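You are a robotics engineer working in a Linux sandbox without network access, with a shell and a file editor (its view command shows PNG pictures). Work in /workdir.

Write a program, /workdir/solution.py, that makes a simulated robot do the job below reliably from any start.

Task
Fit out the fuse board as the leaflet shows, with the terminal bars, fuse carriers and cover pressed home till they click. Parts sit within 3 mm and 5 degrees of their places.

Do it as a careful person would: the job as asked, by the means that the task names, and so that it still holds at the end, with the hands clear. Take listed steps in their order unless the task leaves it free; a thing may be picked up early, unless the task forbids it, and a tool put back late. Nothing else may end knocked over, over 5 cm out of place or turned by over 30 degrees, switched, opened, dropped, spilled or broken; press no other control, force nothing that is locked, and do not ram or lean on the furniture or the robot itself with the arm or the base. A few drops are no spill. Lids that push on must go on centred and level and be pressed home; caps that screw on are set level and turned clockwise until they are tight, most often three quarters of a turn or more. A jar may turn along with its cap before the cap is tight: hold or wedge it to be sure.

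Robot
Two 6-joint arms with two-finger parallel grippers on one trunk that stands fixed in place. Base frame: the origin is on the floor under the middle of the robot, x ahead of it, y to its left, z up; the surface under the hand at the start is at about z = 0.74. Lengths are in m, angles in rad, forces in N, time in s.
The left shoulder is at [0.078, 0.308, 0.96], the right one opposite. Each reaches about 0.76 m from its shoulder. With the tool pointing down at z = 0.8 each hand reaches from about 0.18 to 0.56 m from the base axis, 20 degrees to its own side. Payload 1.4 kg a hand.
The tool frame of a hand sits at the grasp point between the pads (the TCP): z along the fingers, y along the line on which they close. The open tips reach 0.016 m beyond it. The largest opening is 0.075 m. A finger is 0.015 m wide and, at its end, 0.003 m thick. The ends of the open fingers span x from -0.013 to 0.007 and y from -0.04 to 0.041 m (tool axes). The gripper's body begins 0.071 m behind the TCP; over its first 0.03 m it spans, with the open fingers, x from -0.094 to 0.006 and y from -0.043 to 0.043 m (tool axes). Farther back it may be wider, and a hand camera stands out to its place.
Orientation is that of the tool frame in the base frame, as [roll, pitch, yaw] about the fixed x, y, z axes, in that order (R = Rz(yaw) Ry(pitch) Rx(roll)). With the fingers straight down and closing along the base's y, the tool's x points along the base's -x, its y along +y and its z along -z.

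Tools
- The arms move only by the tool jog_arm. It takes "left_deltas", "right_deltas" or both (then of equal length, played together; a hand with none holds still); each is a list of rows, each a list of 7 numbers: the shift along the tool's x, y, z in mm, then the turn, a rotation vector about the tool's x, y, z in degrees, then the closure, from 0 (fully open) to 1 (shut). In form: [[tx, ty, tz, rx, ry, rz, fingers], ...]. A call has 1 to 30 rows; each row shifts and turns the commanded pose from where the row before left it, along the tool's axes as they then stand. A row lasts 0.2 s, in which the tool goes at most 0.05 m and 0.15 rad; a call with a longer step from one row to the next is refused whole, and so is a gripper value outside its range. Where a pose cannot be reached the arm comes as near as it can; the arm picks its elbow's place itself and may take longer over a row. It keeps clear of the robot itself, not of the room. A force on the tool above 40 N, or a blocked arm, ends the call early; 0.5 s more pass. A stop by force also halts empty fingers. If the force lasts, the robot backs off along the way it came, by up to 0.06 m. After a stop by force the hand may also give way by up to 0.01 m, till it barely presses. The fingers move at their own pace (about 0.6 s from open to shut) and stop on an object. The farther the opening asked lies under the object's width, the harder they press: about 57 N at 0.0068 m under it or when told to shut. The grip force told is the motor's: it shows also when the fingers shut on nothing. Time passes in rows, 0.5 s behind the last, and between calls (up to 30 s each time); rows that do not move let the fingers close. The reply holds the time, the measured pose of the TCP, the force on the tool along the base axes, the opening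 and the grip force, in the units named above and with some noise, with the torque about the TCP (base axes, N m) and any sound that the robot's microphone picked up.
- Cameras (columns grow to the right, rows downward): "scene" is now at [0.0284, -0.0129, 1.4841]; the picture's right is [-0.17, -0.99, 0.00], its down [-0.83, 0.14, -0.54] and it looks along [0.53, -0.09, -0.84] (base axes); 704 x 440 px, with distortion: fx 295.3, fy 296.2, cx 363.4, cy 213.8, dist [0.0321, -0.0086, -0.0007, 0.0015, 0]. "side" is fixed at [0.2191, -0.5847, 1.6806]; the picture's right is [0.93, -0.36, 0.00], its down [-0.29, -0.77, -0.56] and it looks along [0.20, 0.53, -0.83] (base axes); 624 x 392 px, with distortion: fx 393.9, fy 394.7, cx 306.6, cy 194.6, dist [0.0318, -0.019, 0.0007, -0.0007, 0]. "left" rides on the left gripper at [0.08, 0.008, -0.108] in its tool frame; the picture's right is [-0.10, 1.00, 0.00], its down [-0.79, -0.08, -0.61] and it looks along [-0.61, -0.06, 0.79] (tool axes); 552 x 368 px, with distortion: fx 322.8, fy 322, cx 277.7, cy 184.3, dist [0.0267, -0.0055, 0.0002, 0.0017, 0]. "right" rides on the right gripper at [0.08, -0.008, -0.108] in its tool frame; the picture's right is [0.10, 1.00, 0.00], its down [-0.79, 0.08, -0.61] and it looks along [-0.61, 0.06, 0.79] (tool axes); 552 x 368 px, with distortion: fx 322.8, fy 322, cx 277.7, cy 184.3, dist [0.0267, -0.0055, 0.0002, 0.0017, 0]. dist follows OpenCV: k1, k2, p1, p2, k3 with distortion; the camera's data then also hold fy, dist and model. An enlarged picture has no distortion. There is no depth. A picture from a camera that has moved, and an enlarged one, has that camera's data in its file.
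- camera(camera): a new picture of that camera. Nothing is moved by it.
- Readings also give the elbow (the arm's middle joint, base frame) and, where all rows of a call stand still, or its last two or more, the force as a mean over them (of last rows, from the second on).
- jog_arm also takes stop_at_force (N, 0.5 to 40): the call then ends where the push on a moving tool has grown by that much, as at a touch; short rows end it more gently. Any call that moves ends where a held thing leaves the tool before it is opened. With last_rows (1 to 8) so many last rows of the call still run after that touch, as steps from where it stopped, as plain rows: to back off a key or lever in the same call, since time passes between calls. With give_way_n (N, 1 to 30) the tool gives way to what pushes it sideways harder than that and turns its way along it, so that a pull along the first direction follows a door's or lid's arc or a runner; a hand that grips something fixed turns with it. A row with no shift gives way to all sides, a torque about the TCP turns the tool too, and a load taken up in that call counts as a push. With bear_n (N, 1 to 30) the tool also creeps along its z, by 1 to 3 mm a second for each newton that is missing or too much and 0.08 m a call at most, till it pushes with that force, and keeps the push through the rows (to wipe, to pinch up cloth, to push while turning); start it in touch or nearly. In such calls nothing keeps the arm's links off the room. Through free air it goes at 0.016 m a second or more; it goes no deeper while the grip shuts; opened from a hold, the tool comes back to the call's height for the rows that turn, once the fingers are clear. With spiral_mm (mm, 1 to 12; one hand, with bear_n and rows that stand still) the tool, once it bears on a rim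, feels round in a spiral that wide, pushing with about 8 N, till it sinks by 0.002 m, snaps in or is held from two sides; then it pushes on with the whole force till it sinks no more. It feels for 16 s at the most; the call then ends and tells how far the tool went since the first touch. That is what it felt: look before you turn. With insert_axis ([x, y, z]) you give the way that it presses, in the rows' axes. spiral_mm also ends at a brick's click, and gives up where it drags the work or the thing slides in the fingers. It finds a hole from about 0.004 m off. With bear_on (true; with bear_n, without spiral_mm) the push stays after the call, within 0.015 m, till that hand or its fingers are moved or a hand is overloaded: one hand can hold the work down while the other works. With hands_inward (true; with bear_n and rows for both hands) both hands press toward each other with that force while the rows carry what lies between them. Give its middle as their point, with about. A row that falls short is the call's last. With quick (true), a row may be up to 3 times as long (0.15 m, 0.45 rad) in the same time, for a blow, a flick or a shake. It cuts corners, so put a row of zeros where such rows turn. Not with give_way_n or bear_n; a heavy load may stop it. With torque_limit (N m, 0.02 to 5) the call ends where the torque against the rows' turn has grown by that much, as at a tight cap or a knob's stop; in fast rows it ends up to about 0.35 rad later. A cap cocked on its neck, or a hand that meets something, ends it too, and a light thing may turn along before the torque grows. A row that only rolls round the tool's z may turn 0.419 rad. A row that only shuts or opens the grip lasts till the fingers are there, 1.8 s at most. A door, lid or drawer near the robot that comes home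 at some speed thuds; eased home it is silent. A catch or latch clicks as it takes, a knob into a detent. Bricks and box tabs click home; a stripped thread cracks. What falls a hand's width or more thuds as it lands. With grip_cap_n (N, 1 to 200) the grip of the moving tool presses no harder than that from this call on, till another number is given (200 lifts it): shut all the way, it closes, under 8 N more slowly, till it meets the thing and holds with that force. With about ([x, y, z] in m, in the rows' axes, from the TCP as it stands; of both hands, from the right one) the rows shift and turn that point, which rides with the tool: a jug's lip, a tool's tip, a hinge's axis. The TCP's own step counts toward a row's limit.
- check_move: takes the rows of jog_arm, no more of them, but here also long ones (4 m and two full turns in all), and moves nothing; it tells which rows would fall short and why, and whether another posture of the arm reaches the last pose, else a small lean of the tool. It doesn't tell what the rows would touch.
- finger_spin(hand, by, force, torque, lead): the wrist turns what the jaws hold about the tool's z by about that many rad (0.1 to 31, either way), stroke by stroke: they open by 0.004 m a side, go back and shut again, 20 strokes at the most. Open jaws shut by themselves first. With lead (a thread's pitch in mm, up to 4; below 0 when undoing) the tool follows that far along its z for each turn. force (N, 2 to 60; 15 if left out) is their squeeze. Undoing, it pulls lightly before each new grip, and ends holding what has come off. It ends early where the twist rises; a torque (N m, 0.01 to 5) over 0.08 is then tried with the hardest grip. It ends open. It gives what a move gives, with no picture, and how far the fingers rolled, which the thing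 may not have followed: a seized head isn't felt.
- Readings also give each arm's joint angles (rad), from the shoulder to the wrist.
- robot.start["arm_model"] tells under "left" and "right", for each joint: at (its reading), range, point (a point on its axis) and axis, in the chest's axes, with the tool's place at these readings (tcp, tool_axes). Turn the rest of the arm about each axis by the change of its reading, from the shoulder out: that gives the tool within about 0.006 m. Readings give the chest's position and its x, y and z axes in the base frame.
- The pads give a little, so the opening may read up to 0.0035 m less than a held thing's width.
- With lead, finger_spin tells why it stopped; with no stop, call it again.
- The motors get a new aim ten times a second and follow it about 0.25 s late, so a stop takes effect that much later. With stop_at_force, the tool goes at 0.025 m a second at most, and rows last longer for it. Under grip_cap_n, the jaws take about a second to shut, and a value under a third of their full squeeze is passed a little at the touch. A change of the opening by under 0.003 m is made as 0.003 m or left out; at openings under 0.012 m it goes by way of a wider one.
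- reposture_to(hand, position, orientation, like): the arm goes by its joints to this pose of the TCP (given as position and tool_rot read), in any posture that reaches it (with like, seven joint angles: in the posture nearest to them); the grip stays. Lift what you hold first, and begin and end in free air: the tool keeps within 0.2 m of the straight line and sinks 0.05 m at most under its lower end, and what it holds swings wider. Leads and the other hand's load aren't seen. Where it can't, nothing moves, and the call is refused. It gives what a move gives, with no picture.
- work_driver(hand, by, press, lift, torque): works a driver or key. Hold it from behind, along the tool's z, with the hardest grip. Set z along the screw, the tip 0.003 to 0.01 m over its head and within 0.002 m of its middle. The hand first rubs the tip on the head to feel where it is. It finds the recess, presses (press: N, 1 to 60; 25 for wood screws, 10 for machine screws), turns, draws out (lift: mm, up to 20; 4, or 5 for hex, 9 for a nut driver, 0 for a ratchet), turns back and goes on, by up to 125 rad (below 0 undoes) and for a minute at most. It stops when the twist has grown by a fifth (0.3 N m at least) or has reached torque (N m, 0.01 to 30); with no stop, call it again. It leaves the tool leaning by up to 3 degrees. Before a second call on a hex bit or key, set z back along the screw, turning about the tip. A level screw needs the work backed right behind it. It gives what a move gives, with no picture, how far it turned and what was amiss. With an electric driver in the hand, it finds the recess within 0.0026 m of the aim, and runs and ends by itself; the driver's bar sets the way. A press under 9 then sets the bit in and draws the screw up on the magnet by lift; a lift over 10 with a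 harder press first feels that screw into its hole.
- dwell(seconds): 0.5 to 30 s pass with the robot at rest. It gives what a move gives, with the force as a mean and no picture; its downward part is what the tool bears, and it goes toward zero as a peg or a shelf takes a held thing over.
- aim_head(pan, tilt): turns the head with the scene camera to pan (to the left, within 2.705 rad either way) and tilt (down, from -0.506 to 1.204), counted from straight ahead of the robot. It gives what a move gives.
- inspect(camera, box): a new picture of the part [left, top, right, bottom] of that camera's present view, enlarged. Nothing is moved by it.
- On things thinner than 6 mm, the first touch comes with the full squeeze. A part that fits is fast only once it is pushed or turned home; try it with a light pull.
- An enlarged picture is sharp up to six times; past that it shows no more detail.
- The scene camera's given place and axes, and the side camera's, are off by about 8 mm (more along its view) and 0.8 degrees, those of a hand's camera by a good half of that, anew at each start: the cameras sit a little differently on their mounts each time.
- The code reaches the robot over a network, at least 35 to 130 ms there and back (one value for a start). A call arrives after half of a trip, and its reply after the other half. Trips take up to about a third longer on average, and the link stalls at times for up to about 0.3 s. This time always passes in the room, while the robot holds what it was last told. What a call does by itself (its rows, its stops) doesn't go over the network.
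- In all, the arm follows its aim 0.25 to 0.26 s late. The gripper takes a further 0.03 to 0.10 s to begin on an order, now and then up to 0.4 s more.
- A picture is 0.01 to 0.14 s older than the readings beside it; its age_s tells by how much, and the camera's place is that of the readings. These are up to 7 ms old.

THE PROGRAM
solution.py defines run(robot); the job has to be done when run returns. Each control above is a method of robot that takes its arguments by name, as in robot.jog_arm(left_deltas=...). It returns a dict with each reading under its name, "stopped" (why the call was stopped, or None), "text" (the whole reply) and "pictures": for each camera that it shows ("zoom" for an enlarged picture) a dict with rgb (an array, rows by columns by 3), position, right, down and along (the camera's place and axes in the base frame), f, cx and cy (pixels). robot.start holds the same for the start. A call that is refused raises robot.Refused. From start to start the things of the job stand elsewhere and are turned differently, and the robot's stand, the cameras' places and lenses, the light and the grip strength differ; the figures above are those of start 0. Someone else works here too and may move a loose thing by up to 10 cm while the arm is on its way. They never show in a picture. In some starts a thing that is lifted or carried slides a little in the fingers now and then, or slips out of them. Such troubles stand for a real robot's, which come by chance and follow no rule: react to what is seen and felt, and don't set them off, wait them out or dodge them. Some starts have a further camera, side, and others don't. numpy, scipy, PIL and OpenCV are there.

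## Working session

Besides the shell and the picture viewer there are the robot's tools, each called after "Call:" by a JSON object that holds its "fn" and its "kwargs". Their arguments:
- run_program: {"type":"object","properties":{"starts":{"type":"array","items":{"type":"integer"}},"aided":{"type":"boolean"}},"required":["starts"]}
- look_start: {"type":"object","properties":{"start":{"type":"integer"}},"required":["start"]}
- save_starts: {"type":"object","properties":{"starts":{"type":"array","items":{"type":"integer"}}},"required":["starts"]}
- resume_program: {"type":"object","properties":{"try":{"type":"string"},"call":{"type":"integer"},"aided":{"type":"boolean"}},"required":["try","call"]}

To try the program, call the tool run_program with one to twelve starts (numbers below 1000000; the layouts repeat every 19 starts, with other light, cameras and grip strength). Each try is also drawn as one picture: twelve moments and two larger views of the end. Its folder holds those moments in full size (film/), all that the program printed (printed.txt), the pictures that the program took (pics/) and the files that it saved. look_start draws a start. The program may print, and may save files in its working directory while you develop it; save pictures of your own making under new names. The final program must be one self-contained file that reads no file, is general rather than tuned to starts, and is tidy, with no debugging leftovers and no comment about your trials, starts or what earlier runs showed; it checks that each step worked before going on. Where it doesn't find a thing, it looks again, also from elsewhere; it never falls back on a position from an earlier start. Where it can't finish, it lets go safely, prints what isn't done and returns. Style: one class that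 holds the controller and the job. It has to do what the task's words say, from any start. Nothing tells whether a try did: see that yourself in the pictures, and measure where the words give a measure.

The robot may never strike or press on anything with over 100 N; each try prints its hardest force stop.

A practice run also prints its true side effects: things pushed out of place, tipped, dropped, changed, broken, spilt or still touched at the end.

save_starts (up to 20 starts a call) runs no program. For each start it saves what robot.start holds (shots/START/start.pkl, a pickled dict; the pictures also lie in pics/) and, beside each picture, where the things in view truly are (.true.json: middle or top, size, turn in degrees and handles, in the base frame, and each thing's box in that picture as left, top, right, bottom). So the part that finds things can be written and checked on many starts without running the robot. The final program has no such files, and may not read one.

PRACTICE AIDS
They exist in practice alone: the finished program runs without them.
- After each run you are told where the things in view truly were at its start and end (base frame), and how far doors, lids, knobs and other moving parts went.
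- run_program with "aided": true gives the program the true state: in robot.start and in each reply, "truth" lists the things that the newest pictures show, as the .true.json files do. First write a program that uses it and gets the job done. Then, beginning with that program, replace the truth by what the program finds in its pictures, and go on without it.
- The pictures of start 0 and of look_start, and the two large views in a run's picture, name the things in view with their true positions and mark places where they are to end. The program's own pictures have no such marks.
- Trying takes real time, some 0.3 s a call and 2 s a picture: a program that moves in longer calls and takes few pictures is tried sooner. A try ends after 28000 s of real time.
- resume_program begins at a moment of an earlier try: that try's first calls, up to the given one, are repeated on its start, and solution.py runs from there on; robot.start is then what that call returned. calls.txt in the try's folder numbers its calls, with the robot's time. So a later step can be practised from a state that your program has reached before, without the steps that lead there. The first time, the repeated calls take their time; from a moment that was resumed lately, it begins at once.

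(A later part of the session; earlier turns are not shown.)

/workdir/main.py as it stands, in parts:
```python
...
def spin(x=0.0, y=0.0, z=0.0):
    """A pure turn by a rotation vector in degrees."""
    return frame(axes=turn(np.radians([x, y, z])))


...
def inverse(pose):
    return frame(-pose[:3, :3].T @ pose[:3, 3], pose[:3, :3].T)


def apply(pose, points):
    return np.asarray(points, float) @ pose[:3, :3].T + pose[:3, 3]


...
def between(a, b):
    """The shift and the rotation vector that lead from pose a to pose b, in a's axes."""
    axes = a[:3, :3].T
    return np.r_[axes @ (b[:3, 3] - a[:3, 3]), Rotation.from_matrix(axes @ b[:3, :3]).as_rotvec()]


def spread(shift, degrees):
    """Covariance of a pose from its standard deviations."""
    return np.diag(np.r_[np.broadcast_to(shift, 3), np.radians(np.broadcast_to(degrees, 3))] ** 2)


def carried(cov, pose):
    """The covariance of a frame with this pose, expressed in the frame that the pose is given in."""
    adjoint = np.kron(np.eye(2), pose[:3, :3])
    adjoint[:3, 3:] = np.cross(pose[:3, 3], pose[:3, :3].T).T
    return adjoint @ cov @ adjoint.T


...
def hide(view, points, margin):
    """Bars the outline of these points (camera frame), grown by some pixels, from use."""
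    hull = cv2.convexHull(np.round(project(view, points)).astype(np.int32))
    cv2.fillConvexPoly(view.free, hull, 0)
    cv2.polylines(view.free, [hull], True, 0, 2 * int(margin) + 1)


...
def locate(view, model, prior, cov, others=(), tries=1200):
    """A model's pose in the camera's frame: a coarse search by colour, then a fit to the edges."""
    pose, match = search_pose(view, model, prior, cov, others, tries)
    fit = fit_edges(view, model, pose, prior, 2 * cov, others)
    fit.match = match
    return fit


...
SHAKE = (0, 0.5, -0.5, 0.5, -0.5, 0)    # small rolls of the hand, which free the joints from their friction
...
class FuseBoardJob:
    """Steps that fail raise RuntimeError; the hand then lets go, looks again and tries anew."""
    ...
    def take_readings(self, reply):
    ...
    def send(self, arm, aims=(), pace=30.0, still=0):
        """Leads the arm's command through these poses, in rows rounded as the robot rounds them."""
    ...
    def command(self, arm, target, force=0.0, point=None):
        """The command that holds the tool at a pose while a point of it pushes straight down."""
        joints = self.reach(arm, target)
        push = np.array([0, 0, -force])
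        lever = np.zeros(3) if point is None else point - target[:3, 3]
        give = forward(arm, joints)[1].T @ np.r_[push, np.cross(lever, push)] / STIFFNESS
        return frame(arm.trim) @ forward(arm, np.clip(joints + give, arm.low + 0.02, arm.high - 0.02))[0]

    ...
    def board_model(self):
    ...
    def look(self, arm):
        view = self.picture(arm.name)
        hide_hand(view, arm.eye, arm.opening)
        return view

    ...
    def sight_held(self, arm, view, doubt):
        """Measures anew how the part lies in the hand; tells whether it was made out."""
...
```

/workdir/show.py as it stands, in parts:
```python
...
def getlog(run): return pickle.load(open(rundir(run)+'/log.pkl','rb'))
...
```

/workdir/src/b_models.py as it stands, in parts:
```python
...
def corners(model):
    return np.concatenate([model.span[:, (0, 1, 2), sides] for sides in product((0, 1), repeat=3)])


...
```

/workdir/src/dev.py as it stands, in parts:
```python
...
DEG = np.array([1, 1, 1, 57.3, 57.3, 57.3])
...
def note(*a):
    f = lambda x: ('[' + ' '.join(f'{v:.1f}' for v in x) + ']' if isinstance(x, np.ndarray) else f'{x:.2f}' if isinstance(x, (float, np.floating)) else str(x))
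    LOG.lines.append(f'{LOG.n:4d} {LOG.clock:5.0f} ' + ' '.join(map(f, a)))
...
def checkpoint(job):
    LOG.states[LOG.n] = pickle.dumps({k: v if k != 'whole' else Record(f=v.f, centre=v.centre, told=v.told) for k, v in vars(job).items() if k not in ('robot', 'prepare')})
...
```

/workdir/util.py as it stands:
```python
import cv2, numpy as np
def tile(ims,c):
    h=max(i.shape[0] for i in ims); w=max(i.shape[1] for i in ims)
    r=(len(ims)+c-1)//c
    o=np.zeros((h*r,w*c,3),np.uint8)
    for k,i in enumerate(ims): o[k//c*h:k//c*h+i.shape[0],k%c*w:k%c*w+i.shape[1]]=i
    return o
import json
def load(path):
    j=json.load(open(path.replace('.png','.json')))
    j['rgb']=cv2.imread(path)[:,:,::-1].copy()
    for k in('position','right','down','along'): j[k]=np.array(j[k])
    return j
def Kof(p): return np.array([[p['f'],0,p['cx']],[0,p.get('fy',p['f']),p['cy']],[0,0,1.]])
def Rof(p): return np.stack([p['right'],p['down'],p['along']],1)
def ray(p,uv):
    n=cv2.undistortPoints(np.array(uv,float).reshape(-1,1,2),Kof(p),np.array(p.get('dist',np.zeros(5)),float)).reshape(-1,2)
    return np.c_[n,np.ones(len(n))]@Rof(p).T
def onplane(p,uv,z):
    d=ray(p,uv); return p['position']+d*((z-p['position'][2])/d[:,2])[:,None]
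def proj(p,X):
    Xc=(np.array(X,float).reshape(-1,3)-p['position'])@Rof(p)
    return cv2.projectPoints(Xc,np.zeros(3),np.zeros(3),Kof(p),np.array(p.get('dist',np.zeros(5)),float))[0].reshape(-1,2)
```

```bash
cd /workdir; cat src/e_arm.py src/dev.py build.py resume.py show.py; ls runs/016_start0; tail -20 runs/016_start0/notes.txt; tail -12 runs/016_start0/calls.txt | cut -c1-250
```

```text
# ---------------------------------------------------------------- arm kinematics

JOINTS = [0, 1, 3, 4, 5, 6]
STIFFNESS = np.array([75, 75, 75, 12, 12, 12]) * 1000.0    # N mm per rad
ELBOW_STRAIGHT = np.radians(14)

# An arm's errors: joint offsets, sag under gravity, the arm's base and its tool.
ERROR_MEAN = np.r_[np.zeros(6), np.radians([0, 0.7, 0, 1.8, 2, 0]), np.zeros(12)]
ERROR_SPREAD = np.r_[np.radians([1, 1.2, 1.2, 2, 2, 2]), np.radians([0.01, 0.7, 0.7, 1.2, 1.5, 0.5]),
                     14, 14, 6, np.radians([0.6, 0.6, 0.8]), 1.5, 1.5, 1.5, np.radians([0.4, 0.4, 0.4])]
ERROR_DRIFT = 0.01 * ERROR_SPREAD + np.r_[np.zeros(12), 0.4, 0.4, 0.5, np.zeros(9)]


def make_arm(name, start):
    model = start["arm_model"][name]
    chest = frame(np.array(start["chest position"]) * 1000,
                  Rotation.from_matrix(np.array(start["chest axes"]).T).as_matrix())
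    axes = np.array(model["axis"])[JOINTS] @ chest[:3, :3].T
    tool_axes = Rotation.from_matrix(np.array(model["tool_axes"]).T).as_matrix()
    low, high = np.array(model["range"])[JOINTS].T
    low[2] = ELBOW_STRAIGHT
    return Record(name=name, side=1 if name == "left" else -1, low=low, high=high,
                  at=np.array(model["at"])[JOINTS], axes=axes / np.linalg.norm(axes, axis=1)[:, None],
                  points=apply(chest, np.array(model["point"])[JOINTS] * 1000),
                  home=chest @ frame(np.array(model["tcp"]) * 1000, tool_axes),
                  error=ERROR_MEAN.copy(), cov=np.diag(ERROR_SPREAD ** 2),
                  trim=np.zeros(3), closure=0.0, held=None)


def forward(arm, joints):
    """The tool's pose as it would be read at these joint angles, and its Jacobian."""
    pose, points, axes = np.eye(4), np.empty((6, 3)), np.empty((6, 3))
    for n, (point, axis, angle) in enumerate(zip(arm.points, arm.axes, joints - arm.at)):
        points[n], axes[n] = apply(pose, point), pose[:3, :3] @ axis
        turned = turn(axis * angle)
        pose = pose @ frame(point - turned @ point, turned)
    pose = pose @ arm.home
    return pose, np.r_[np.cross(axes, pose[:3, 3] - points).T, axes.T]


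def solve(arm, target, joints=None):
    """Joint angles within the ranges that come nearest to a pose, and the miss in mm."""
    if joints is None:
        towards = target[:3, 3] - arm.points[0]
        joints = np.array([np.arctan2(towards[1], towards[0]) * arm.axes[0, 2], 1.0, 1.2, 0.5, 1.57, 0.0])
    scale = np.array([1, 1, 1, 200, 200, 200])
    for _ in range(25):
        pose, jacobian = forward(arm, joints)
        miss = (between(pose, target).reshape(2, 3) @ pose[:3, :3].T).ravel() * scale
        if np.linalg.norm(miss) < 0.01:
            break
        jacobian = jacobian * scale[:, None]
        change = np.linalg.solve(jacobian.T @ jacobian + 30 * np.eye(6), jacobian.T @ miss)
        joints = np.clip(joints + change * min(1, 0.4 / np.abs(change).max()), arm.low, arm.high)
    return joints, np.linalg.norm(miss)


def bent(arm, joints, error):
    """How far the joints truly are from their readings."""
    pose, jacobian = forward(arm, joints)
    weight_at = pose[:3, :3] @ (-40, 0, -110)
    lever = -(jacobian[2] + np.cross(jacobian[3:].T, weight_at)[:, 2])
    return error[:6] + error[6:12] * lever / 300


def base_shift(arm, error):
    return frame(arm.points[0]) @ step(error[12:18]) @ frame(-arm.points[0])


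def true_pose(arm, joints, error=None):
    error = arm.error if error is None else error
    return base_shift(arm, error) @ forward(arm, joints + bent(arm, joints, error))[0] @ step(error[18:])


def joints_for(arm, target):
    """The joint readings that truly put the tool at this pose, and their room to the ranges in degrees."""
    joints, miss = solve(arm, inverse(base_shift(arm, arm.error)) @ target @ inverse(step(arm.error[18:])))
    joints = joints - bent(arm, joints - bent(arm, joints, arm.error), arm.error)
    return joints, np.degrees(np.minimum(joints - arm.low, arm.high - joints).min()) if miss < 0.1 else -miss


def error_slopes(arm):
    """How the tool's present pose, in its own axes, changes with each of the arm's errors."""
    pose = true_pose(arm, arm.joints)
    return np.array([between(pose, true_pose(arm, arm.joints, arm.error + nudge)) / 1e-4
                     for nudge in 1e-4 * np.eye(len(arm.error))]).T


def learn(arm, seen, cov):
    """Kalman update of the arm's errors from a sighting of its tool's pose."""
    slopes = error_slopes(arm)
    arm.cov = arm.cov + np.diag(ERROR_DRIFT ** 2)
    gain = arm.cov @ slopes.T @ np.linalg.inv(slopes @ arm.cov @ slopes.T + cov + spread(0.7, 0.15))
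    arm.error = arm.error + gain @ between(true_pose(arm, arm.joints), seen)
    arm.cov = arm.cov - gain @ slopes @ arm.cov


def tool_doubt(arm):
    """Covariance of the tool's true pose, in its own axes."""
    slopes = error_slopes(arm)
    return slopes @ arm.cov @ slopes.T + spread(1.0, 0.25)


def pointing(position, yaw=0.0, lean=0.0):
    """A tool pose with the fingers down, leant away from its camera and turned about the vertical."""
    return frame(position) @ spin(z=yaw) @ spin(y=180 - lean)


def grasp(kind, lean, flip=0.0, roll=0.0, skew=0.0):
    """The tool's pose in a part's frame. With roll or skew the closing fingers have to turn the part."""
    shape = KINDS[kind]
    pose = spin(z=flip) @ spin(y=roll) @ spin(z=skew) @ pointing((0, 0, 0), 90, lean)
    tips = apply(pose, list(product((-6, 6), (-shape.size[0] / 2, shape.size[0] / 2), [APEX[2]])))
    pinch = apply(pose, (np.clip(lean / 10, -2, 2), 0, 12))
    return frame((-pinch[0], -pinch[1], shape.tip - tips[:, 2].min())) @ pose


def hook(lean, flip, behind):
    """The shut hand's pose in a part's frame, leant across the part with its tips just behind it."""
    pose = spin(y=-lean) @ pointing((0, 0, 0), 90)
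    return spin(z=flip) @ frame(np.array([behind, 0, 4]) - apply(pose, (0, 0, APEX[2]))) @ pose


def hand_points(opening):
    """Points on the fingers, the gripper's body and the camera, in the tool frame."""
    points = [(x, side * (opening / 2 + y), APEX[2] - up)
              for up in np.r_[0:30:4, 30:80:10] for x in np.linspace(-6 - up, 6, 4 + int(up / 8))
              for y in (0, 3 + 0.18 * up + 0.2 * max(up - 28, 0)) for side in (-1, 1)]
    body = product(np.linspace(-94, 6, 7), np.linspace(-43, 43, 6), (-71, -101))
    camera = product((60, 80, 100), (-26, -9, 9, 26), (-128, -108, -88))
    return np.array([*points, *body, *camera])


def surface_points(model):
    return np.concatenate([list(product(*(np.linspace(*side, int(np.ptp(side) / 10) + 2) for side in span)))
                           for span in model.span])


def clearance(points, obstacles):
    """The least distance of points from the boxes of (model, pose) pairs; below zero inside one."""
    least = np.inf
    for model, pose in obstacles:
        local = apply(inverse(pose), points)[:, None]
        outside = np.maximum(model.span[:, :, 0] - local, local - model.span[:, :, 1])
        least = min(least, (np.linalg.norm(np.maximum(outside, 0), axis=2) + np.minimum(outside.max(2), 0)).min())
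    return least


import pickle, time, traceback
DEG = np.array([1, 1, 1, 57.3, 57.3, 57.3])
LOG = Record(n=0, clock=0.0, fits=[], calls=[], lines=[], states={})
def note(*a):
    f = lambda x: ('[' + ' '.join(f'{v:.1f}' for v in x) + ']' if isinstance(x, np.ndarray) else f'{x:.2f}' if isinstance(x, (float, np.floating)) else str(x))
    LOG.lines.append(f'{LOG.n:4d} {LOG.clock:5.0f} ' + ' '.join(map(f, a)))
class Proxy:
    def __init__(s, robot): s._r = robot; s.start = robot.start; s.Refused = robot.Refused
    def __getattr__(s, name):
        def f(**k):
            LOG.n += 1
            r = getattr(s._r, name)(**k)
            if 'clock' in r:
                LOG.clock = r['clock']
                LOG.calls.append((LOG.n, name, k, {a: b for a, b in r.items() if a not in ('pictures', 'text')}))
                odd = [l for l in r['text'].split('\n') if not l.startswith(('left_', 'right_', 'clock', 'chest', 'head pan', 'left joints', 'right joints', 'stops so far', 'truth'))]
                if odd: note('TEXT', ' / '.join(odd)[:300])
            elif 'pictures' in r: r['pictures']['zoom']['call'] = LOG.n
            return r
        return f
_make_view, _locate = make_view, locate
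def make_view(p):
    v = _make_view(p); v.call = p.get('call'); return v
def locate(view, model, prior, cov, others=(), tries=1200):
    fit = _locate(view, model, prior, cov, others, tries)
    if tries != 300: LOG.fits.append(dict(call=view.call, free=cv2.imencode('.png', view.free)[1], model=model, prior=prior, cov=cov, others=others, tries=tries, fit=fit, line=len(LOG.lines)))
    return fit
def checkpoint(job):
    LOG.states[LOG.n] = pickle.dumps({k: v if k != 'whole' else Record(f=v.f, centre=v.centre, told=v.told) for k, v in vars(job).items() if k not in ('robot', 'prepare')})
_fill = FuseBoardJob.fill
def fill(self, seat):
    self.send(self.arms[0], still=1); checkpoint(self); note('checkpoint'); return _fill(self, seat)
FuseBoardJob.fill = fill
def script(job): job.run()
RESUME = None
def run(robot):
    try:
        if RESUME:
            import base64, zlib
            job = FuseBoardJob.__new__(FuseBoardJob); vars(job).update(pickle.loads(zlib.decompress(base64.b64decode(RESUME[1])))); job.robot = Proxy(robot); LOG.n = RESUME[0]
            job.prepare = lambda: None
            job.loose = [make_thing(t.kind, t.colour, t.pose, t.ground) for t in job.loose]
            old = job.seats; job.seats = seats()
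            for a, b in zip(old, job.seats): b.filled = a.filled
        else: job = FuseBoardJob(Proxy(robot))
        script(job)
    except Exception:
        note(traceback.format_exc()); print(traceback.format_exc()[-600:])
    finally:
        open('notes.txt', 'w').write('\n'.join(LOG.lines) + '\n'); pickle.dump(LOG, open('log.pkl', 'wb'))
import sys,glob,re
src=''.join(open(f).read() for f in sorted(glob.glob('/workdir/src/[a-f]_*.py')))
open('/workdir/main.py','w').write(src)
if 'final' in sys.argv: out=''.join(l for l in src.splitlines(True) if not l.rstrip().endswith('#DEV'))
else: out=src+'\n'+open('/workdir/src/dev.py').read()+''.join(open(f).read() for f in sys.argv[1:])
open('/workdir/solution.py','w').write(out)
"""python3 resume.py RUN CALL [extra files] -> solution.py that goes on from that checkpoint"""
import sys,subprocess,base64,zlib
from show import getlog,rundir
L=getlog(sys.argv[1]); call=int(sys.argv[2]); assert call in L.states, sorted(L.states)
subprocess.run(['python3','build.py',*sys.argv[3:]])
open('solution.py','a').write(f"\nRESUME = ({call}, {base64.b64encode(zlib.compress(L.states[call]))!r})\n")
print(rundir(sys.argv[1]),call)
"""python3 show.py RUN call[,call..] [cols] [crop x0,y0,x1,y1] [zoom] [nofit] -> tmp/a.png with the fits drawn"""
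import sys,pickle,glob
from main import *
from util import load,tile
def rundir(r): return sorted(glob.glob(f'/workdir/runs/{r}*'))[0]
def picfile(run,call):
    d=rundir(run)
    calls=[int(l.split()[0]) for l in open(d+'/calls.txt') if l.split()[-1]=='inspect']
    files=sorted(glob.glob(d+'/pics/*_zoom.png'),key=lambda f:int(f.split('/')[-1].split('_')[0]))
    return files[calls.index(call)-len(calls)]
def getview(run,f):
    p=load(picfile(run,f['call'])); v=make_view(p); v.raw=p['rgb']; v.free=cv2.imdecode(f['free'],0); return v
def getlog(run): return pickle.load(open(rundir(run)+'/log.pkl','rb'))
def draw(im,v,model,pose,others,zoom,col):
    o=outline(v,model,pose,others,True)
    for (u,w),c in zip(project(v,apply(pose,o.points)),o.crease):
        u,w=int(round((u+.5)*zoom-.5)),int(round((w+.5)*zoom-.5))
        if 0<=u<im.shape[1] and 0<=w<im.shape[0]: im[w,u]=(255,255,0) if c else col
if __name__=='__main__':
    run=sys.argv[1]; L=getlog(run); ims=[]; zoom=float(sys.argv[5]) if len(sys.argv)>5 else 1
    for c in map(int,sys.argv[2].split(',')):
        im=cv2.resize(cv2.imread(picfile(run,c)),None,fx=zoom,fy=zoom,interpolation=cv2.INTER_CUBIC)
        im=(255*(im/255.)**.7).astype(np.uint8)
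        for f in L.fits:
            if f['call']==c and 'nofit' not in sys.argv: draw(im,getview(run,f),f['model'],f['fit'].pose,f['others'],zoom,(255,0,255) if len(f['model'].span)>10 else (0,255,0))
        if len(sys.argv)>4 and ',' in sys.argv[4]:
            x0,y0,x1,y1=[int(int(x)*zoom) for x in sys.argv[4].split(',')]; im=im[y0:y1,x0:x1].copy()
        cv2.putText(im,str(c),(3,14),0,.5,(255,255,255)); ims.append(im)
    cv2.imwrite('/workdir/tmp/a.png',tile(ims,int(sys.argv[3]) if len(sys.argv)>3 else 3))
calls.txt
film
film.png
log.pkl
notes.txt
pics
printed.txt
solution.py
                     ~~~~~~~^^
  File "solution.py", line 1168, in run
    self.fill(seat)
    ~~~~~~~~~^^^^^^
  File "solution.py", line 1205, in fill
    self.send(self.arms[0], still=1); checkpoint(self); note('checkpoint'); return _fill(self, seat)
                                                                                   ~~~~~^^^^^^^^^^^^
  File "solution.py", line 1140, in fill
    return self.insert(seat, plan)
           ~~~~~~~~~~~^^^^^^^^^^^^
  File "solution.py", line 1122, in insert
    self.press(arm, target, apply(self.board @ place, (0, 0, shape.base + shape.size[2] / 2)), 30)
    ~~~~~~~~~~^^^^^^^^^^^^^^^^^^^^^^^^^^^^^^^^^^^^^^^^^^^^^^^^^^^^^^^^^^^^^^^^^^^^^^^^^^^^^^^^^^^^
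  File "solution.py", line 818, in press
    self.send(arm, [self.command(arm, target, force, point)], pace=6, still=1)
    ~~~~~~~~~^^^^^^^^^^^^^^^^^^^^^^^^^^^^^^^^^^^^^^^^^^^^^^^^^^^^^^^^^^^^^^^^^
  File "solution.py", line 724, in send
    raise RuntimeError(f"the {arm.name} arm was stopped: {reply['stopped'] or 'out of reach'}")
RuntimeError: the left arm was stopped: stopped in row 6 (left hand): the arm was blocked; the commanded pose is now the measured one

70 164.1 s jog_arm
71 165.9 s jog_arm
72 165.9 s inspect
73 168.5 s jog_arm
74 171.9 s jog_arm
75 171.9 s inspect
76 174.6 s jog_arm
77 176.7 s jog_arm
78 178.9 s jog_arm
79 180.9 s jog_arm
80 182.6 s jog_arm
81 184.6 s jog_arm
```

```bash
cd /workdir; grep -v "^ *File\|^    \|^Trace" runs/016_start0/notes.txt | tail -42; cat runs/016_start0/printed.txt | tail; python3 - <<'E'
from show import *
L=getlog('016')
for c in L.calls[-3:]:
    print(c[0],c[1],{k:v for k,v in c[3].items() if k!='arm_model'})
E
python3 show.py 016 72,75 2 - 1.4
```

```text
  31    71 checkpoint
  31    71 == relay [629.1 -409.8] right 35 24.00 93.49 [405.0 -120.0] 0.00
  35    93 loose 0.60 0.88 [2.6 5.5 1.6 0.4 0.3 0.7]
  36    96   settle [0.1 0.9 -0.9]
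  37    96 loose 0.69 0.81 [-0.3 1.4 -1.9 -0.1 0.1 -0.3]
  38    99   settle [0.7 0.3 1.8]
  39   100 gripped [0.7 0.3 1.8] 9.20
  41   102 held 0.85 0.95 [0.2 1.2 -0.6 0.1 -1.4 0.5]
  45   113   settle [-0.4 -2.2 -0.7]
  49   120 == terminal bar 1 left 30 24.00 44.00
  55   138 loose 0.77 0.88 [-0.8 0.6 -0.1 0.1 -0.0 -0.1]
  56   141   settle [-0.7 0.7 -1.1]
  57   141 loose 0.72 0.90 [-0.1 -0.3 0.3 0.1 -0.1 -0.0]
  58   144   settle [0.3 -0.4 1.6]
  59   145 gripped [0.3 -0.4 1.6] 9.20
  61   147 held 0.77 0.97 [0.1 -0.1 1.1 -1.7 0.2 0.2]
  64   154   settle [-3.4 1.9 -7.2]
  65   156   settle [-0.3 1.6 -2.6]
  66   156 held 0.81 0.87 [-0.0 -0.1 0.1 -0.1 -0.1 0.0]
  66   156 board 0.88 0.83 [-0.2 -0.2 0.6 0.2 -0.0 -0.3] [0.1 0.1 0.2 0.1 0.1 0.1]
  67   159   settle [-0.6 0.3 -4.1]
  68   161   settle [-1.1 0.6 -4.3]
  69   162   settle [0.1 0.8 2.0]
  70   164   settle [-0.2 0.8 -1.3]
  71   166   settle [-2.1 -0.1 -2.8]
  72   166 held 0.70 0.78 [0.1 0.8 -0.3 0.2 -0.0 0.1]
  72   166 board 0.88 0.84 [1.1 0.9 -0.1 -0.1 -0.1 -0.2] [0.1 0.1 0.2 0.1 0.1 0.1]
  72   166 off [0.6 -0.3 8.6 -0.4 -0.9 0.4]
  73   168   settle [0.9 -0.1 0.1]
  74   172 down [0.7 0.2 3.6] False [-3.0 0.7 -1.6]
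  75   172 held 0.84 1.00 [-0.1 -0.3 0.1 -0.1 -0.0 -0.1]
  76   175 press 7 [3.3 -1.3 6.1] [0.3 1.9 -0.9] [0.6 0.6 -0.5] False
  77   177 press 12 [8.2 -2.3 11.6] [-0.2 2.4 -2.5] [0.7 0.9 -0.5] False
  78   179 press 17 [1.7 0.2 14.7] [-2.2 2.0 -4.7] [1.0 1.1 -0.7] False
  79   181 press 22 [-0.5 0.1 20.8] [-3.2 3.3 -7.1] [1.1 1.1 -0.9] False
  80   183 press 26 [-1.4 0.9 22.5] [-5.1 2.7 -9.1] [1.5 1.2 -1.0] False
  81   185 TEXT stopped in row 6 (left hand): the arm was blocked; the commanded pose is now the measured one
  81   185 Traceback (most recent call last):
RuntimeError: the left arm was stopped: stopped in row 6 (left hand): the arm was blocked; the commanded pose is now the measured one

base + shape.size[2] / 2)), 30)
    ~~~~~~~~~~^^^^^^^^^^^^^^^^^^^^^^^^^^^^^^^^^^^^^^^^^^^^^^^^^^^^^^^^^^^^^^^^^^^^^^^^^^^^^^^^^^^^
  File "solution.py", line 818, in press
    self.send(arm, [self.command(arm, target, force, point)], pace=6, still=1)
    ~~~~~~~~~^^^^^^^^^^^^^^^^^^^^^^^^^^^^^^^^^^^^^^^^^^^^^^^^^^^^^^^^^^^^^^^^^
  File "solution.py", line 724, in send
    raise RuntimeError(f"the {arm.name} arm was stopped: {reply['stopped'] or 'out of reach'}")
RuntimeError: the left arm was stopped: stopped in row 6 (left hand): the arm was blocked; the commanded pose is now the measured one

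79 jog_arm {'stopped': None, 'clock': 180.9, 'left_position': [0.5866, 0.0964, 0.7929], 'left_tool_rot': [3.04, 0.513, 1.534], 'left_ft_force': [-0.5, 0.1, 20.8], 'left_wrist_torque': [0.06, 0.03, -0.03], 'left_opening': 0.0092, 'left_grip_force': 56.9, 'left_joint angles': [0.304, 1.201, 0.0, 0.71, 0.976, 1.11, -1.218], 'left_elbow': [0.3139, 0.2199, 1.055], 'right_position': [0.1868, -0.5402, 0.95], 'right_tool_rot': [-3.141, 0.004, 2.424], 'right_ft_force': [0.2, -1.2, -0.4], 'right_wrist_torque': [-0.03, -0.02, 0.07], 'right_opening': 0.0201, 'right_grip_force': 0.0, 'right_joint angles': [-1.035, 0.161, 0.0, 1.772, 1.208, 1.569, -0.318], 'right_elbow': [0.092, -0.353, 1.221], "left joints allow a turn about the tool's z of": [0.698, -0.524], 'chest position': [-0.0003, 0.0001, 0.9601], 'chest axes': [[1.0, 0.0, 0.0004], [0.0, 1.0, 0.0001], [-0.0004, -0.0001, 1.0]], 'head pan, tilt': [0.002, 0.948]}
80 jog_arm {'stopped': None, 'clock': 182.6, 'left_position': [0.5847, 0.0958, 0.7909], 'left_tool_rot': [3.047, 0.511, 1.536], 'left_ft_force': [-1.4, 0.9, 22.5], 'left_wrist_torque': [-0.13, -0.05, -0.03], 'left_opening': 0.0092, 'left_grip_force': 56.8, 'left_joint angles': [0.305, 1.203, 0.0, 0.714, 0.976, 1.11, -1.218], 'left_elbow': [0.3139, 0.2199, 1.055], 'right_position': [0.1868, -0.5402, 0.95], 'right_tool_rot': [-3.141, 0.004, 2.424], 'right_ft_force': [0.5, 0.1, -0.5], 'right_wrist_torque': [0.0, -0.03, 0.01], 'right_opening': 0.0201, 'right_grip_force': 0.1, 'right_joint angles': [-1.035, 0.161, 0.0, 1.772, 1.208, 1.569, -0.318], 'right_elbow': [0.092, -0.353, 1.221], "left joints allow a turn about the tool's z of": [0.698, -0.524], 'chest position': [-0.0004, 0.0002, 0.9601], 'chest axes': [[1.0, 0.0, 0.0005], [0.0, 1.0, 0.0001], [-0.0005, -0.0001, 1.0]],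 'head pan, tilt': [0.002, 0.948]}
81 jog_arm {'stopped': 'stopped in row 6 (left hand): the arm was blocked; the commanded pose is now the measured one', 'clock': 184.6, 'left_position': [0.5897, 0.0924, 0.7992], 'left_tool_rot': [3.012, 0.532, 1.513], 'left_ft_force': [-1.7, 1.4, 2.9], 'left_wrist_torque': [0.06, 0.01, -0.01], 'left_opening': 0.0092, 'left_grip_force': 57.0, 'left_joint angles': [0.305, 1.18, 0.0, 0.733, 0.946, 1.098, -1.218], 'left_elbow': [0.3121, 0.2209, 1.0608], 'right_position': [0.1871, -0.5402, 0.9499], 'right_tool_rot': [3.14, 0.004, 2.424], 'right_ft_force': [0.2, 0.4, 0.0], 'right_wrist_torque': [0.03, 0.01, 0.01], 'right_opening': 0.0201, 'right_grip_force': 0.1, 'right_joint angles': [-1.035, 0.161, 0.0, 1.772, 1.208, 1.569, -0.318], 'right_elbow': [0.092, -0.353, 1.221], "left joints allow a turn about the tool's z of": [0.698, -0.349], 'chest position': [-0.0002, 0.0002, 0.9601], 'chest axes': [[1.0, 0.0001, 0.0002], [-0.0001, 1.0, 0.0], [-0.0002, 0.0, 1.0]], 'head pan, tilt': [0.002, 0.948], 'stops so far': 1, 'stopped in row 6 (left hand)': 'the arm was blocked; the commanded pose is now the measured one'}
```

View /workdir/runs/016_start0/film.png

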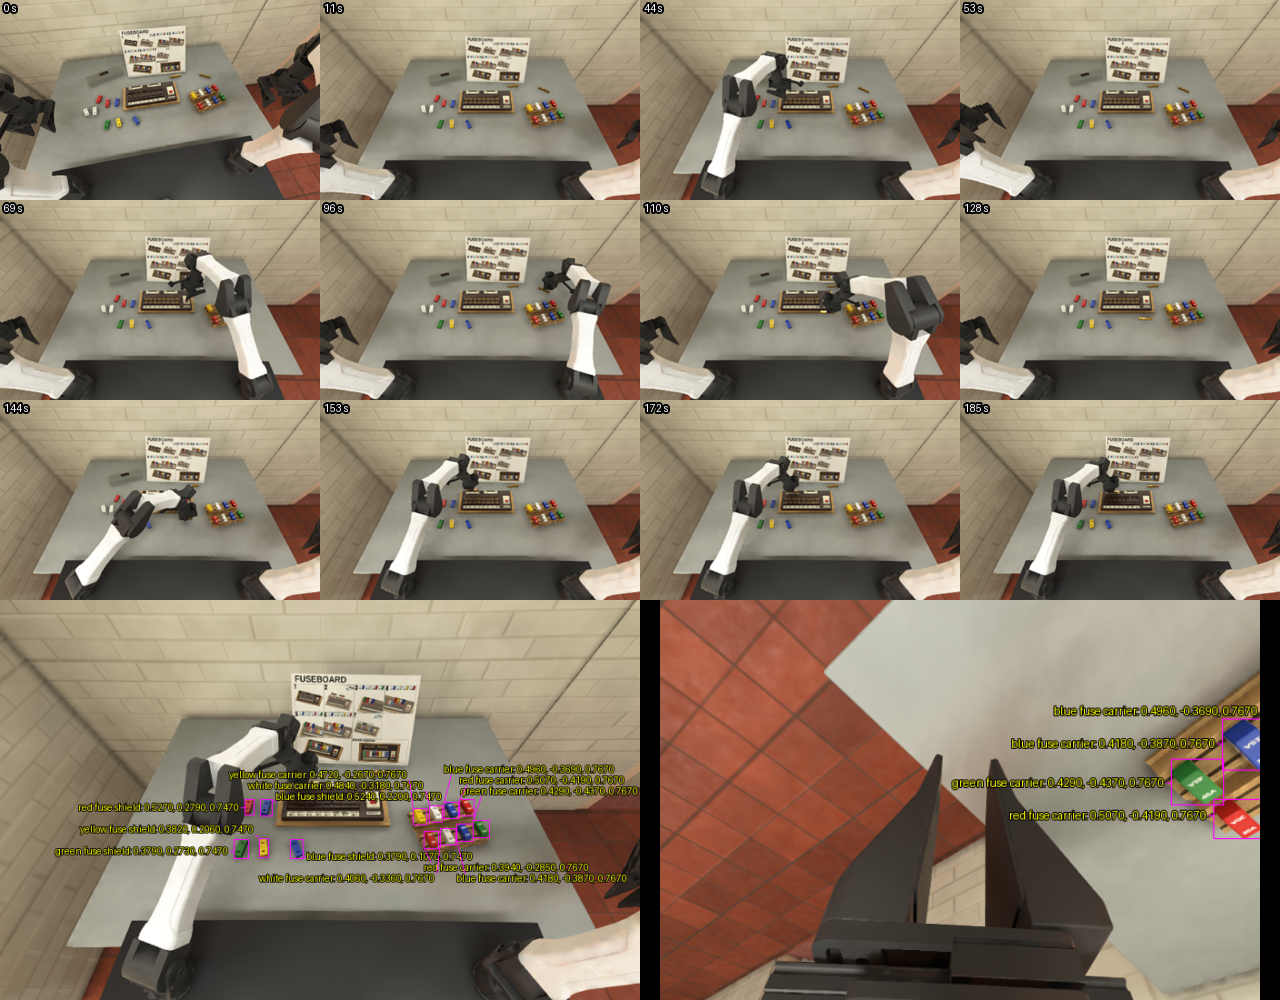

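View /workdir/tmp/a.png

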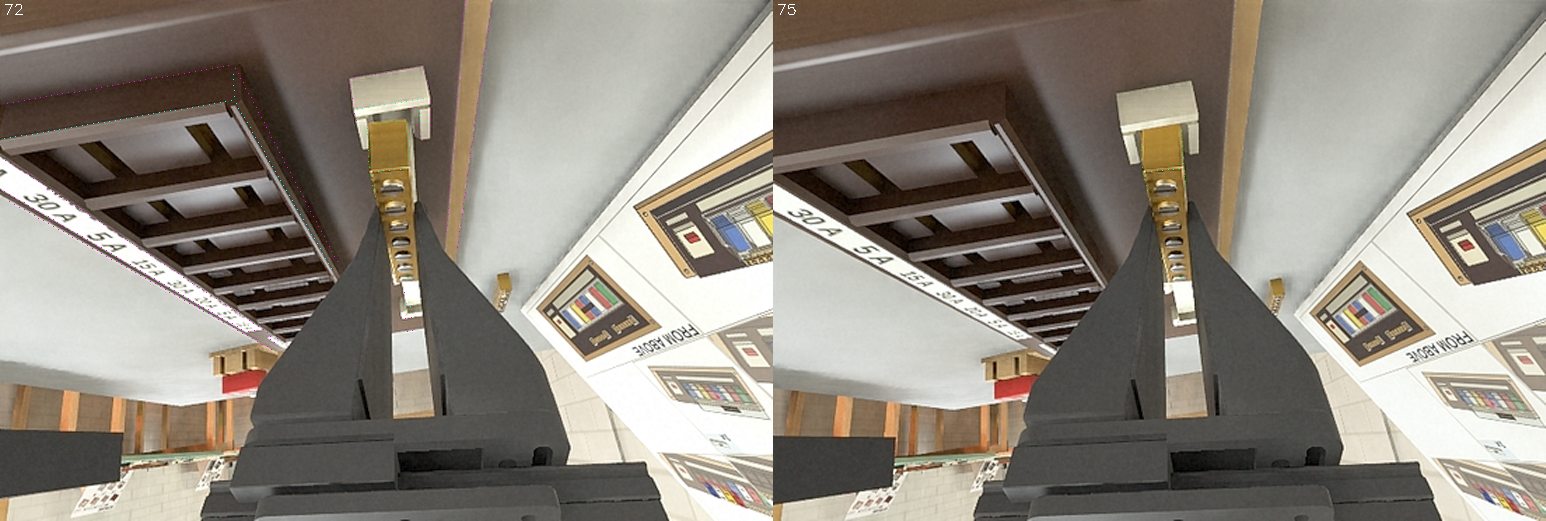

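```bash
cd /workdir; cat > tmp/s1.py <<'E'
def measure(job, arm, place):
    view = job.look(arm)
    job.sight_held(arm, view, spread((0.4, 1.5, 1.5), (2.5, 0.5, 0.5)))
    prior = arm.eye @ inverse(arm.pose) @ job.board
    hide(view, apply(arm.eye @ arm.held.pose, corners(arm.held.model)), 6)
    fit = locate(view, job.board_model(), prior, carried(spread(6, 2), inverse(job.board) @ arm.pose), tries=1500)
    note('MEASURE', fit.quality, between(fit.pose @ place, arm.eye @ arm.held.pose) * DEG)
def press(self, arm, target, point, most):
    place = inverse(self.board) @ target @ arm.held.pose
    self.send(arm, still=1); self.dev = (arm, target, point, place); checkpoint(self); note('checkpoint press')
    measure(self, arm, place)
    for force in (7, 14, 20, 25):
        aim = self.command(arm, target, force, point)
        self.send(arm, [aim @ spin(z=r) for r in SHAKE], pace=6, still=2)
        note('press', force, arm.force, (arm.pose - target)[:3, 3], between(target, arm.pose)[3:] * 57.3, self.clicked)
        measure(self, arm, place)
    r = self.robot.jog_arm(**{arm.name + '_deltas': [[0] * 6 + [arm.closure]] * 15}, bear_n=30, insert_axis=list(arm.read[2, :3] * -1))
    self.take_readings(r); print(r['text'])
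    measure(self, arm, place)
    r = self.robot.jog_arm(**{arm.name + '_deltas': [[0] * 6 + [arm.closure]] * 2})
    self.take_readings(r); note(arm.force)
    measure(self, arm, place)
    raise RuntimeError('end')
FuseBoardJob.press = press
E
python3 resume.py 015 30 tmp/s1.py
```

```text
/workdir/runs/015_start0 30
```

Call:
{"fn": "resume_program", "kwargs": {"try": "015_start0", "call": 30}}

```text
start 0: the program ran to its end; ended at 201 s after 62 calls; force stops 0; side effects: pw terminal is still touched; picture: runs/017_start0/film.png
truly, at the start (base frame, m): green fuse shield middle [0.379, 0.273, 0.747], turned -100.0 degrees; red fuse shield middle [0.566, 0.333, 0.747], turned -104.0 degrees; white fuse shield middle [0.483, 0.4, 0.747], turned -65.0 degrees; blue fuse shield middle [0.379, 0.107, 0.747], turned -64.0 degrees; red fuse shield middle [0.527, 0.279, 0.747], turned -93.0 degrees; yellow fuse shield middle [0.382, 0.206, 0.747], turned -78.0 degrees; white fuse shield middle [0.483, 0.35, 0.747], turned -84.0 degrees; blue fuse shield middle [0.524, 0.22, 0.747], turned -96.0 degrees; green fuse carrier middle [0.429, -0.437, 0.767], turned -77.0 degrees; red fuse carrier middle [0.394, -0.285, 0.767], turned -77.0 degrees; white fuse carrier middle [0.484, -0.318, 0.767], turned -77.0 degrees; blue fuse carrier middle [0.418, -0.387, 0.767], turned -77.0 degrees; red fuse carrier middle [0.507, -0.419, 0.767], turned -77.0 degrees; yellow fuse carrier middle [0.472, -0.267, 0.767], turned -77.0 degrees; white fuse carrier middle [0.406, -0.336, 0.767], turned -77.0 degrees; blue fuse carrier middle [0.496, -0.369, 0.767], turned -77.0 degrees
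truly, at the end (base frame, m): green fuse shield middle [0.379, 0.273, 0.747], turned -100.0 degrees; red fuse shield middle [0.566, 0.333, 0.747], turned -104.0 degrees; white fuse shield middle [0.483, 0.4, 0.747], turned -65.0 degrees; blue fuse shield middle [0.379, 0.107, 0.747], turned -64.0 degrees; red fuse shield middle [0.527, 0.279, 0.747], turned -93.0 degrees; yellow fuse shield middle [0.382, 0.206, 0.747], turned -78.0 degrees; white fuse shield middle [0.483, 0.35, 0.747], turned -84.0 degrees; blue fuse shield middle [0.524, 0.22, 0.747], turned -96.0 degrees; green fuse carrier middle [0.429, -0.437, 0.767], turned -77.0 degrees; red fuse carrier middle [0.394, -0.285, 0.767], turned -77.0 degrees; white fuse carrier middle [0.484, -0.318, 0.767], turned -77.0 degrees; blue fuse carrier middle [0.418, -0.387, 0.767], turned -77.0 degrees; red fuse carrier middle [0.507, -0.419, 0.767], turned -77.0 degrees; yellow fuse carrier middle [0.472, -0.267, 0.767], turned -77.0 degrees; white fuse carrier middle [0.406, -0.336, 0.767], turned -77.0 degrees; blue fuse carrier middle [0.496, -0.369, 0.767], turned -77.0 degrees
clock: 198.9
left_position: [0.5901, 0.0924, 0.798]
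left_tool_rot: [3.005, 0.532, 1.513]
left_ft_force: [-2.5, 1.0, 0.7]
left_mean force: [2.36, -0.78, 26.62]
left_wrist_torque: [0.08, -0.02, 0.01]
left_opening: 0.0092
left_grip_force: 56.9
left_joint angles: [0.305, 1.171, 0.0, 0.757, 0.922, 1.1, -1.215]
left_elbow: [0.3112, 0.2211, 1.0629]
right_position: [0.1861, -0.5407, 0.9522]
right_tool_rot: [3.138, 0.0, 2.424]
right_ft_force: [0.6, -0.2, -0.1]
right_mean force: [0.45, -0.32, -0.56]
right_wrist_torque: [-0.02, -0.01, 0.0]
right_opening: 0.0201
right_grip_force: 0.1
right_joint angles: [-1.04, 0.162, 0.0, 1.761, 1.22, 1.567, -0.323]
right_elbow: [0.0919, -0.3539, 1.221]
left joints allow a turn about the tool's z of: [0.698, -0.349]
chest position: [-0.0001, 0.0002, 0.9601]
chest axes: [[1.0, 0.0, 0.0001], [0.0, 1.0, 0.0], [-0.0001, 0.0, 1.0]]
head pan, tilt: [0.002, 0.948]
stops so far: 1
stopped in row 6 (left hand): the arm was blocked; the commanded pose is now the measured one
oint(self); note('checkpoint'); return _fill(self, seat)
                                                                                   ~~~~~^^^^^^^^^^^^
  File "solution.py", line 1140, in fill
    return self.insert(seat, plan)
           ~~~~~~~~~~~^^^^^^^^^^^^
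  File "solution.py", line 1122, in insert
    self.press(arm, target, apply(self.board @ place, (0, 0, shape.base + shape.size[2] / 2)), 30)
    ~~~~~~~~~~^^^^^^^^^^^^^^^^^^^^^^^^^^^^^^^^^^^^^^^^^^^^^^^^^^^^^^^^^^^^^^^^^^^^^^^^^^^^^^^^^^^^
  File "solution.py", line 1246, in press
    raise RuntimeError('end')
RuntimeError: end
```

```bash
cd /workdir; grep -v "^ *File\|^    \|^Trace" runs/017_start0/notes.txt | sed -n '/ down /,$p'
```

```text
  77   177 down [1.2 0.5 5.2] False [-0.2 0.5 -0.3]
  78   177 held 0.81 0.80 [0.1 0.2 -0.1 0.0 -0.0 0.2]
  79   178 checkpoint press
  80   178 held 0.82 0.83 [-0.0 0.3 -0.1 0.0 -0.0 0.0]
  80   178 MEASURE 0.81 [-1.3 0.2 4.9 -0.3 -0.6 0.2]
  81   183 press 7 [2.8 -1.1 6.7] [-0.3 1.1 -0.4] [0.4 0.5 -0.4] False
  82   183 held 0.69 0.60 [0.2 -0.2 0.1 -0.1 0.1 0.2]
  82   183 MEASURE 0.78 [-0.5 -0.6 1.2 -0.3 -0.3 0.4]
  83   187 press 14 [-1.1 -0.1 13.7] [-1.2 1.9 -3.2] [0.6 1.3 -0.4] False
  84   187 held 0.29 0.00 [0.5 -2.1 -0.8 4.6 -0.0 0.6]
  84   187 MEASURE 0.79 [-0.5 -0.5 0.5 -0.8 -0.2 0.3]
  85   192 press 20 [1.8 0.0 18.6] [-2.8 2.9 -5.7] [0.9 1.4 -0.5] False
  86   192 held 0.15 0.00 [0.2 -1.0 -0.4 6.7 -0.2 0.3]
  86   192 MEASURE 0.81 [-0.5 -0.3 0.1 -0.7 -0.1 0.2]
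  87   196 press 25 [-1.2 0.1 24.4] [-4.7 3.7 -8.5] [1.2 1.4 -0.8] False
  88   196 held 0.13 0.82 [-0.1 0.2 0.1 -0.2 -0.0 -0.1]
  88   196 MEASURE 0.79 [-0.6 -0.0 0.1 -0.7 -0.2 0.1]
  89   199 TEXT stopped in row 6 (left hand): the arm was blocked; the commanded pose is now the measured one
  90   199 held 0.76 0.38 [-0.0 -0.0 -0.1 -0.3 -0.0 -0.0]
  90   199 MEASURE 0.78 [-0.7 0.1 0.7 -0.1 0.3 0.1]
  91   201 [-6.2 2.3 1.0]
  92   201 held 0.74 0.62 [-0.0 0.1 0.1 -0.6 0.0 -0.0]
  92   201 MEASURE 0.79 [-0.8 0.2 1.1 -0.7 0.2 0.1]
  92   201 Traceback (most recent call last):
RuntimeError: end
```

```bash
cd /workdir; python3 show.py 017 80,82,84,86,88,92 3 210,30,350,240 3.2 nofit
```

```text
(no output)
```

View /workdir/tmp/a.png

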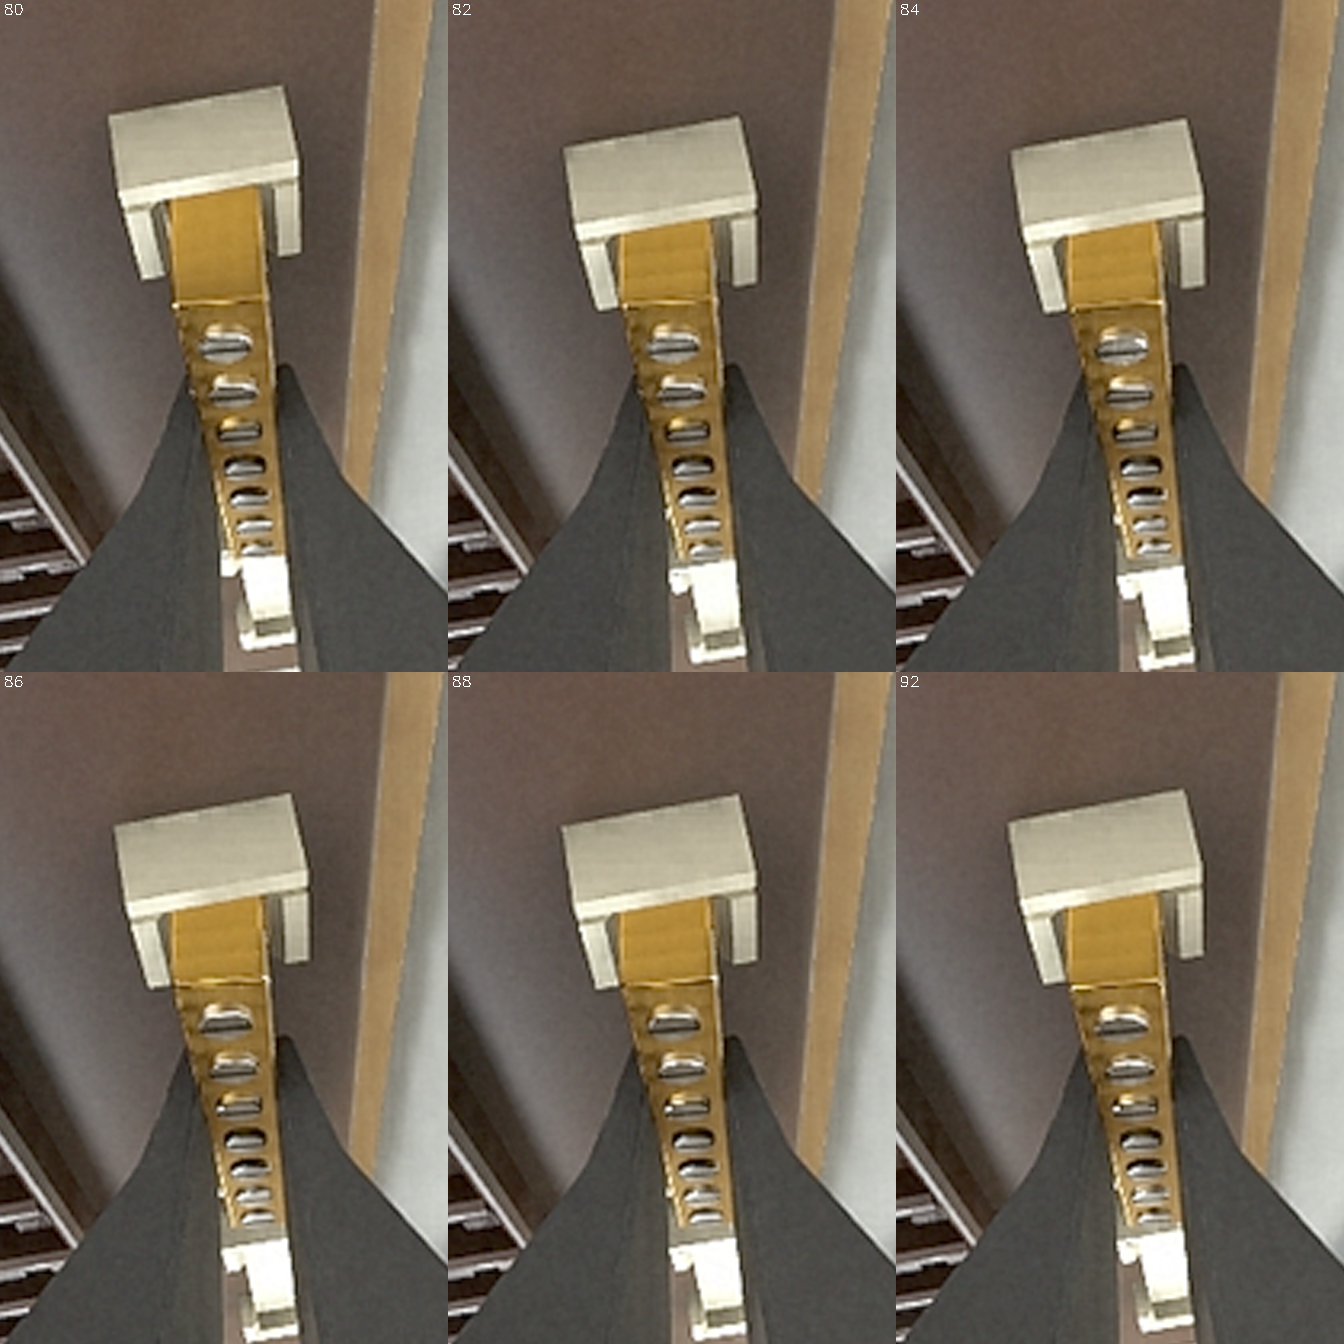

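```bash
cd /workdir; cat > tmp/meas.py <<'E'
def measure(job, arm, place):
    view = job.look(arm)
    job.sight_held(arm, view, spread((0.4, 1.5, 1.5), (2.5, 0.5, 0.5)))
    prior = arm.eye @ inverse(arm.pose) @ job.board
    hide(view, apply(arm.eye @ arm.held.pose, corners(arm.held.model)), 6)
    fit = locate(view, job.board_model(), prior, carried(spread(6, 2), inverse(job.board) @ arm.pose), tries=1500)
    note('MEASURE', fit.quality, between(fit.pose @ place, arm.eye @ arm.held.pose) * DEG)
E
cat > tmp/s1.py <<'E'
def script(self):
    arm, target, point, place = self.dev
    self.take_readings(self.robot.start); arm.aim = arm.read; arm.trim = np.zeros(3)
    for force in (-2, -4, -7):
        aim = self.command(arm, target, force, point)
        self.send(arm, [aim @ spin(z=r) for r in SHAKE], pace=6, still=2)
        note('pull', force, arm.force, (arm.pose - target)[:3, 3], between(target, arm.pose)[3:] * 57.3, self.clicked)
        measure(self, arm, place)
E
python3 resume.py 017 79 tmp/meas.py tmp/s1.py
```

```text
/workdir/runs/017_start0 79
```

Call:
{"fn": "resume_program", "kwargs": {"try": "017_start0", "call": 91}}

```text
start 0: the program ran to its end; ended at 211 s after 6 calls; force stops 0; side effects: pw terminal is still touched; picture: runs/018_start0/film.png
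truly, at the start (base frame, m): green fuse shield middle [0.379, 0.273, 0.747], turned -100.0 degrees; red fuse shield middle [0.566, 0.333, 0.747], turned -104.0 degrees; white fuse shield middle [0.483, 0.4, 0.747], turned -65.0 degrees; blue fuse shield middle [0.379, 0.107, 0.747], turned -64.0 degrees; red fuse shield middle [0.527, 0.279, 0.747], turned -93.0 degrees; yellow fuse shield middle [0.382, 0.206, 0.747], turned -78.0 degrees; white fuse shield middle [0.483, 0.35, 0.747], turned -84.0 degrees; blue fuse shield middle [0.524, 0.22, 0.747], turned -96.0 degrees; green fuse carrier middle [0.429, -0.437, 0.767], turned -77.0 degrees; red fuse carrier middle [0.394, -0.285, 0.767], turned -77.0 degrees; white fuse carrier middle [0.484, -0.318, 0.767], turned -77.0 degrees; blue fuse carrier middle [0.418, -0.387, 0.767], turned -77.0 degrees; red fuse carrier middle [0.507, -0.419, 0.767], turned -77.0 degrees; yellow fuse carrier middle [0.472, -0.267, 0.767], turned -77.0 degrees; white fuse carrier middle [0.406, -0.336, 0.767], turned -77.0 degrees; blue fuse carrier middle [0.496, -0.369, 0.767], turned -77.0 degrees
truly, at the end (base frame, m): green fuse shield middle [0.379, 0.273, 0.747], turned -100.0 degrees; red fuse shield middle [0.566, 0.333, 0.747], turned -104.0 degrees; white fuse shield middle [0.483, 0.4, 0.747], turned -65.0 degrees; blue fuse shield middle [0.379, 0.107, 0.747], turned -64.0 degrees; red fuse shield middle [0.527, 0.279, 0.747], turned -93.0 degrees; yellow fuse shield middle [0.382, 0.206, 0.747], turned -78.0 degrees; white fuse shield middle [0.483, 0.35, 0.747], turned -84.0 degrees; blue fuse shield middle [0.524, 0.22, 0.747], turned -96.0 degrees; green fuse carrier middle [0.429, -0.437, 0.767], turned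 -77.0 degrees; red fuse carrier middle [0.394, -0.285, 0.767], turned -77.0 degrees; white fuse carrier middle [0.484, -0.318, 0.767], turned -77.0 degrees; blue fuse carrier middle [0.418, -0.387, 0.767], turned -77.0 degrees; red fuse carrier middle [0.507, -0.419, 0.767], turned -77.0 degrees; yellow fuse carrier middle [0.472, -0.267, 0.767], turned -77.0 degrees; white fuse carrier middle [0.406, -0.336, 0.767], turned -77.0 degrees; blue fuse carrier middle [0.496, -0.369, 0.767], turned -77.0 degrees
```

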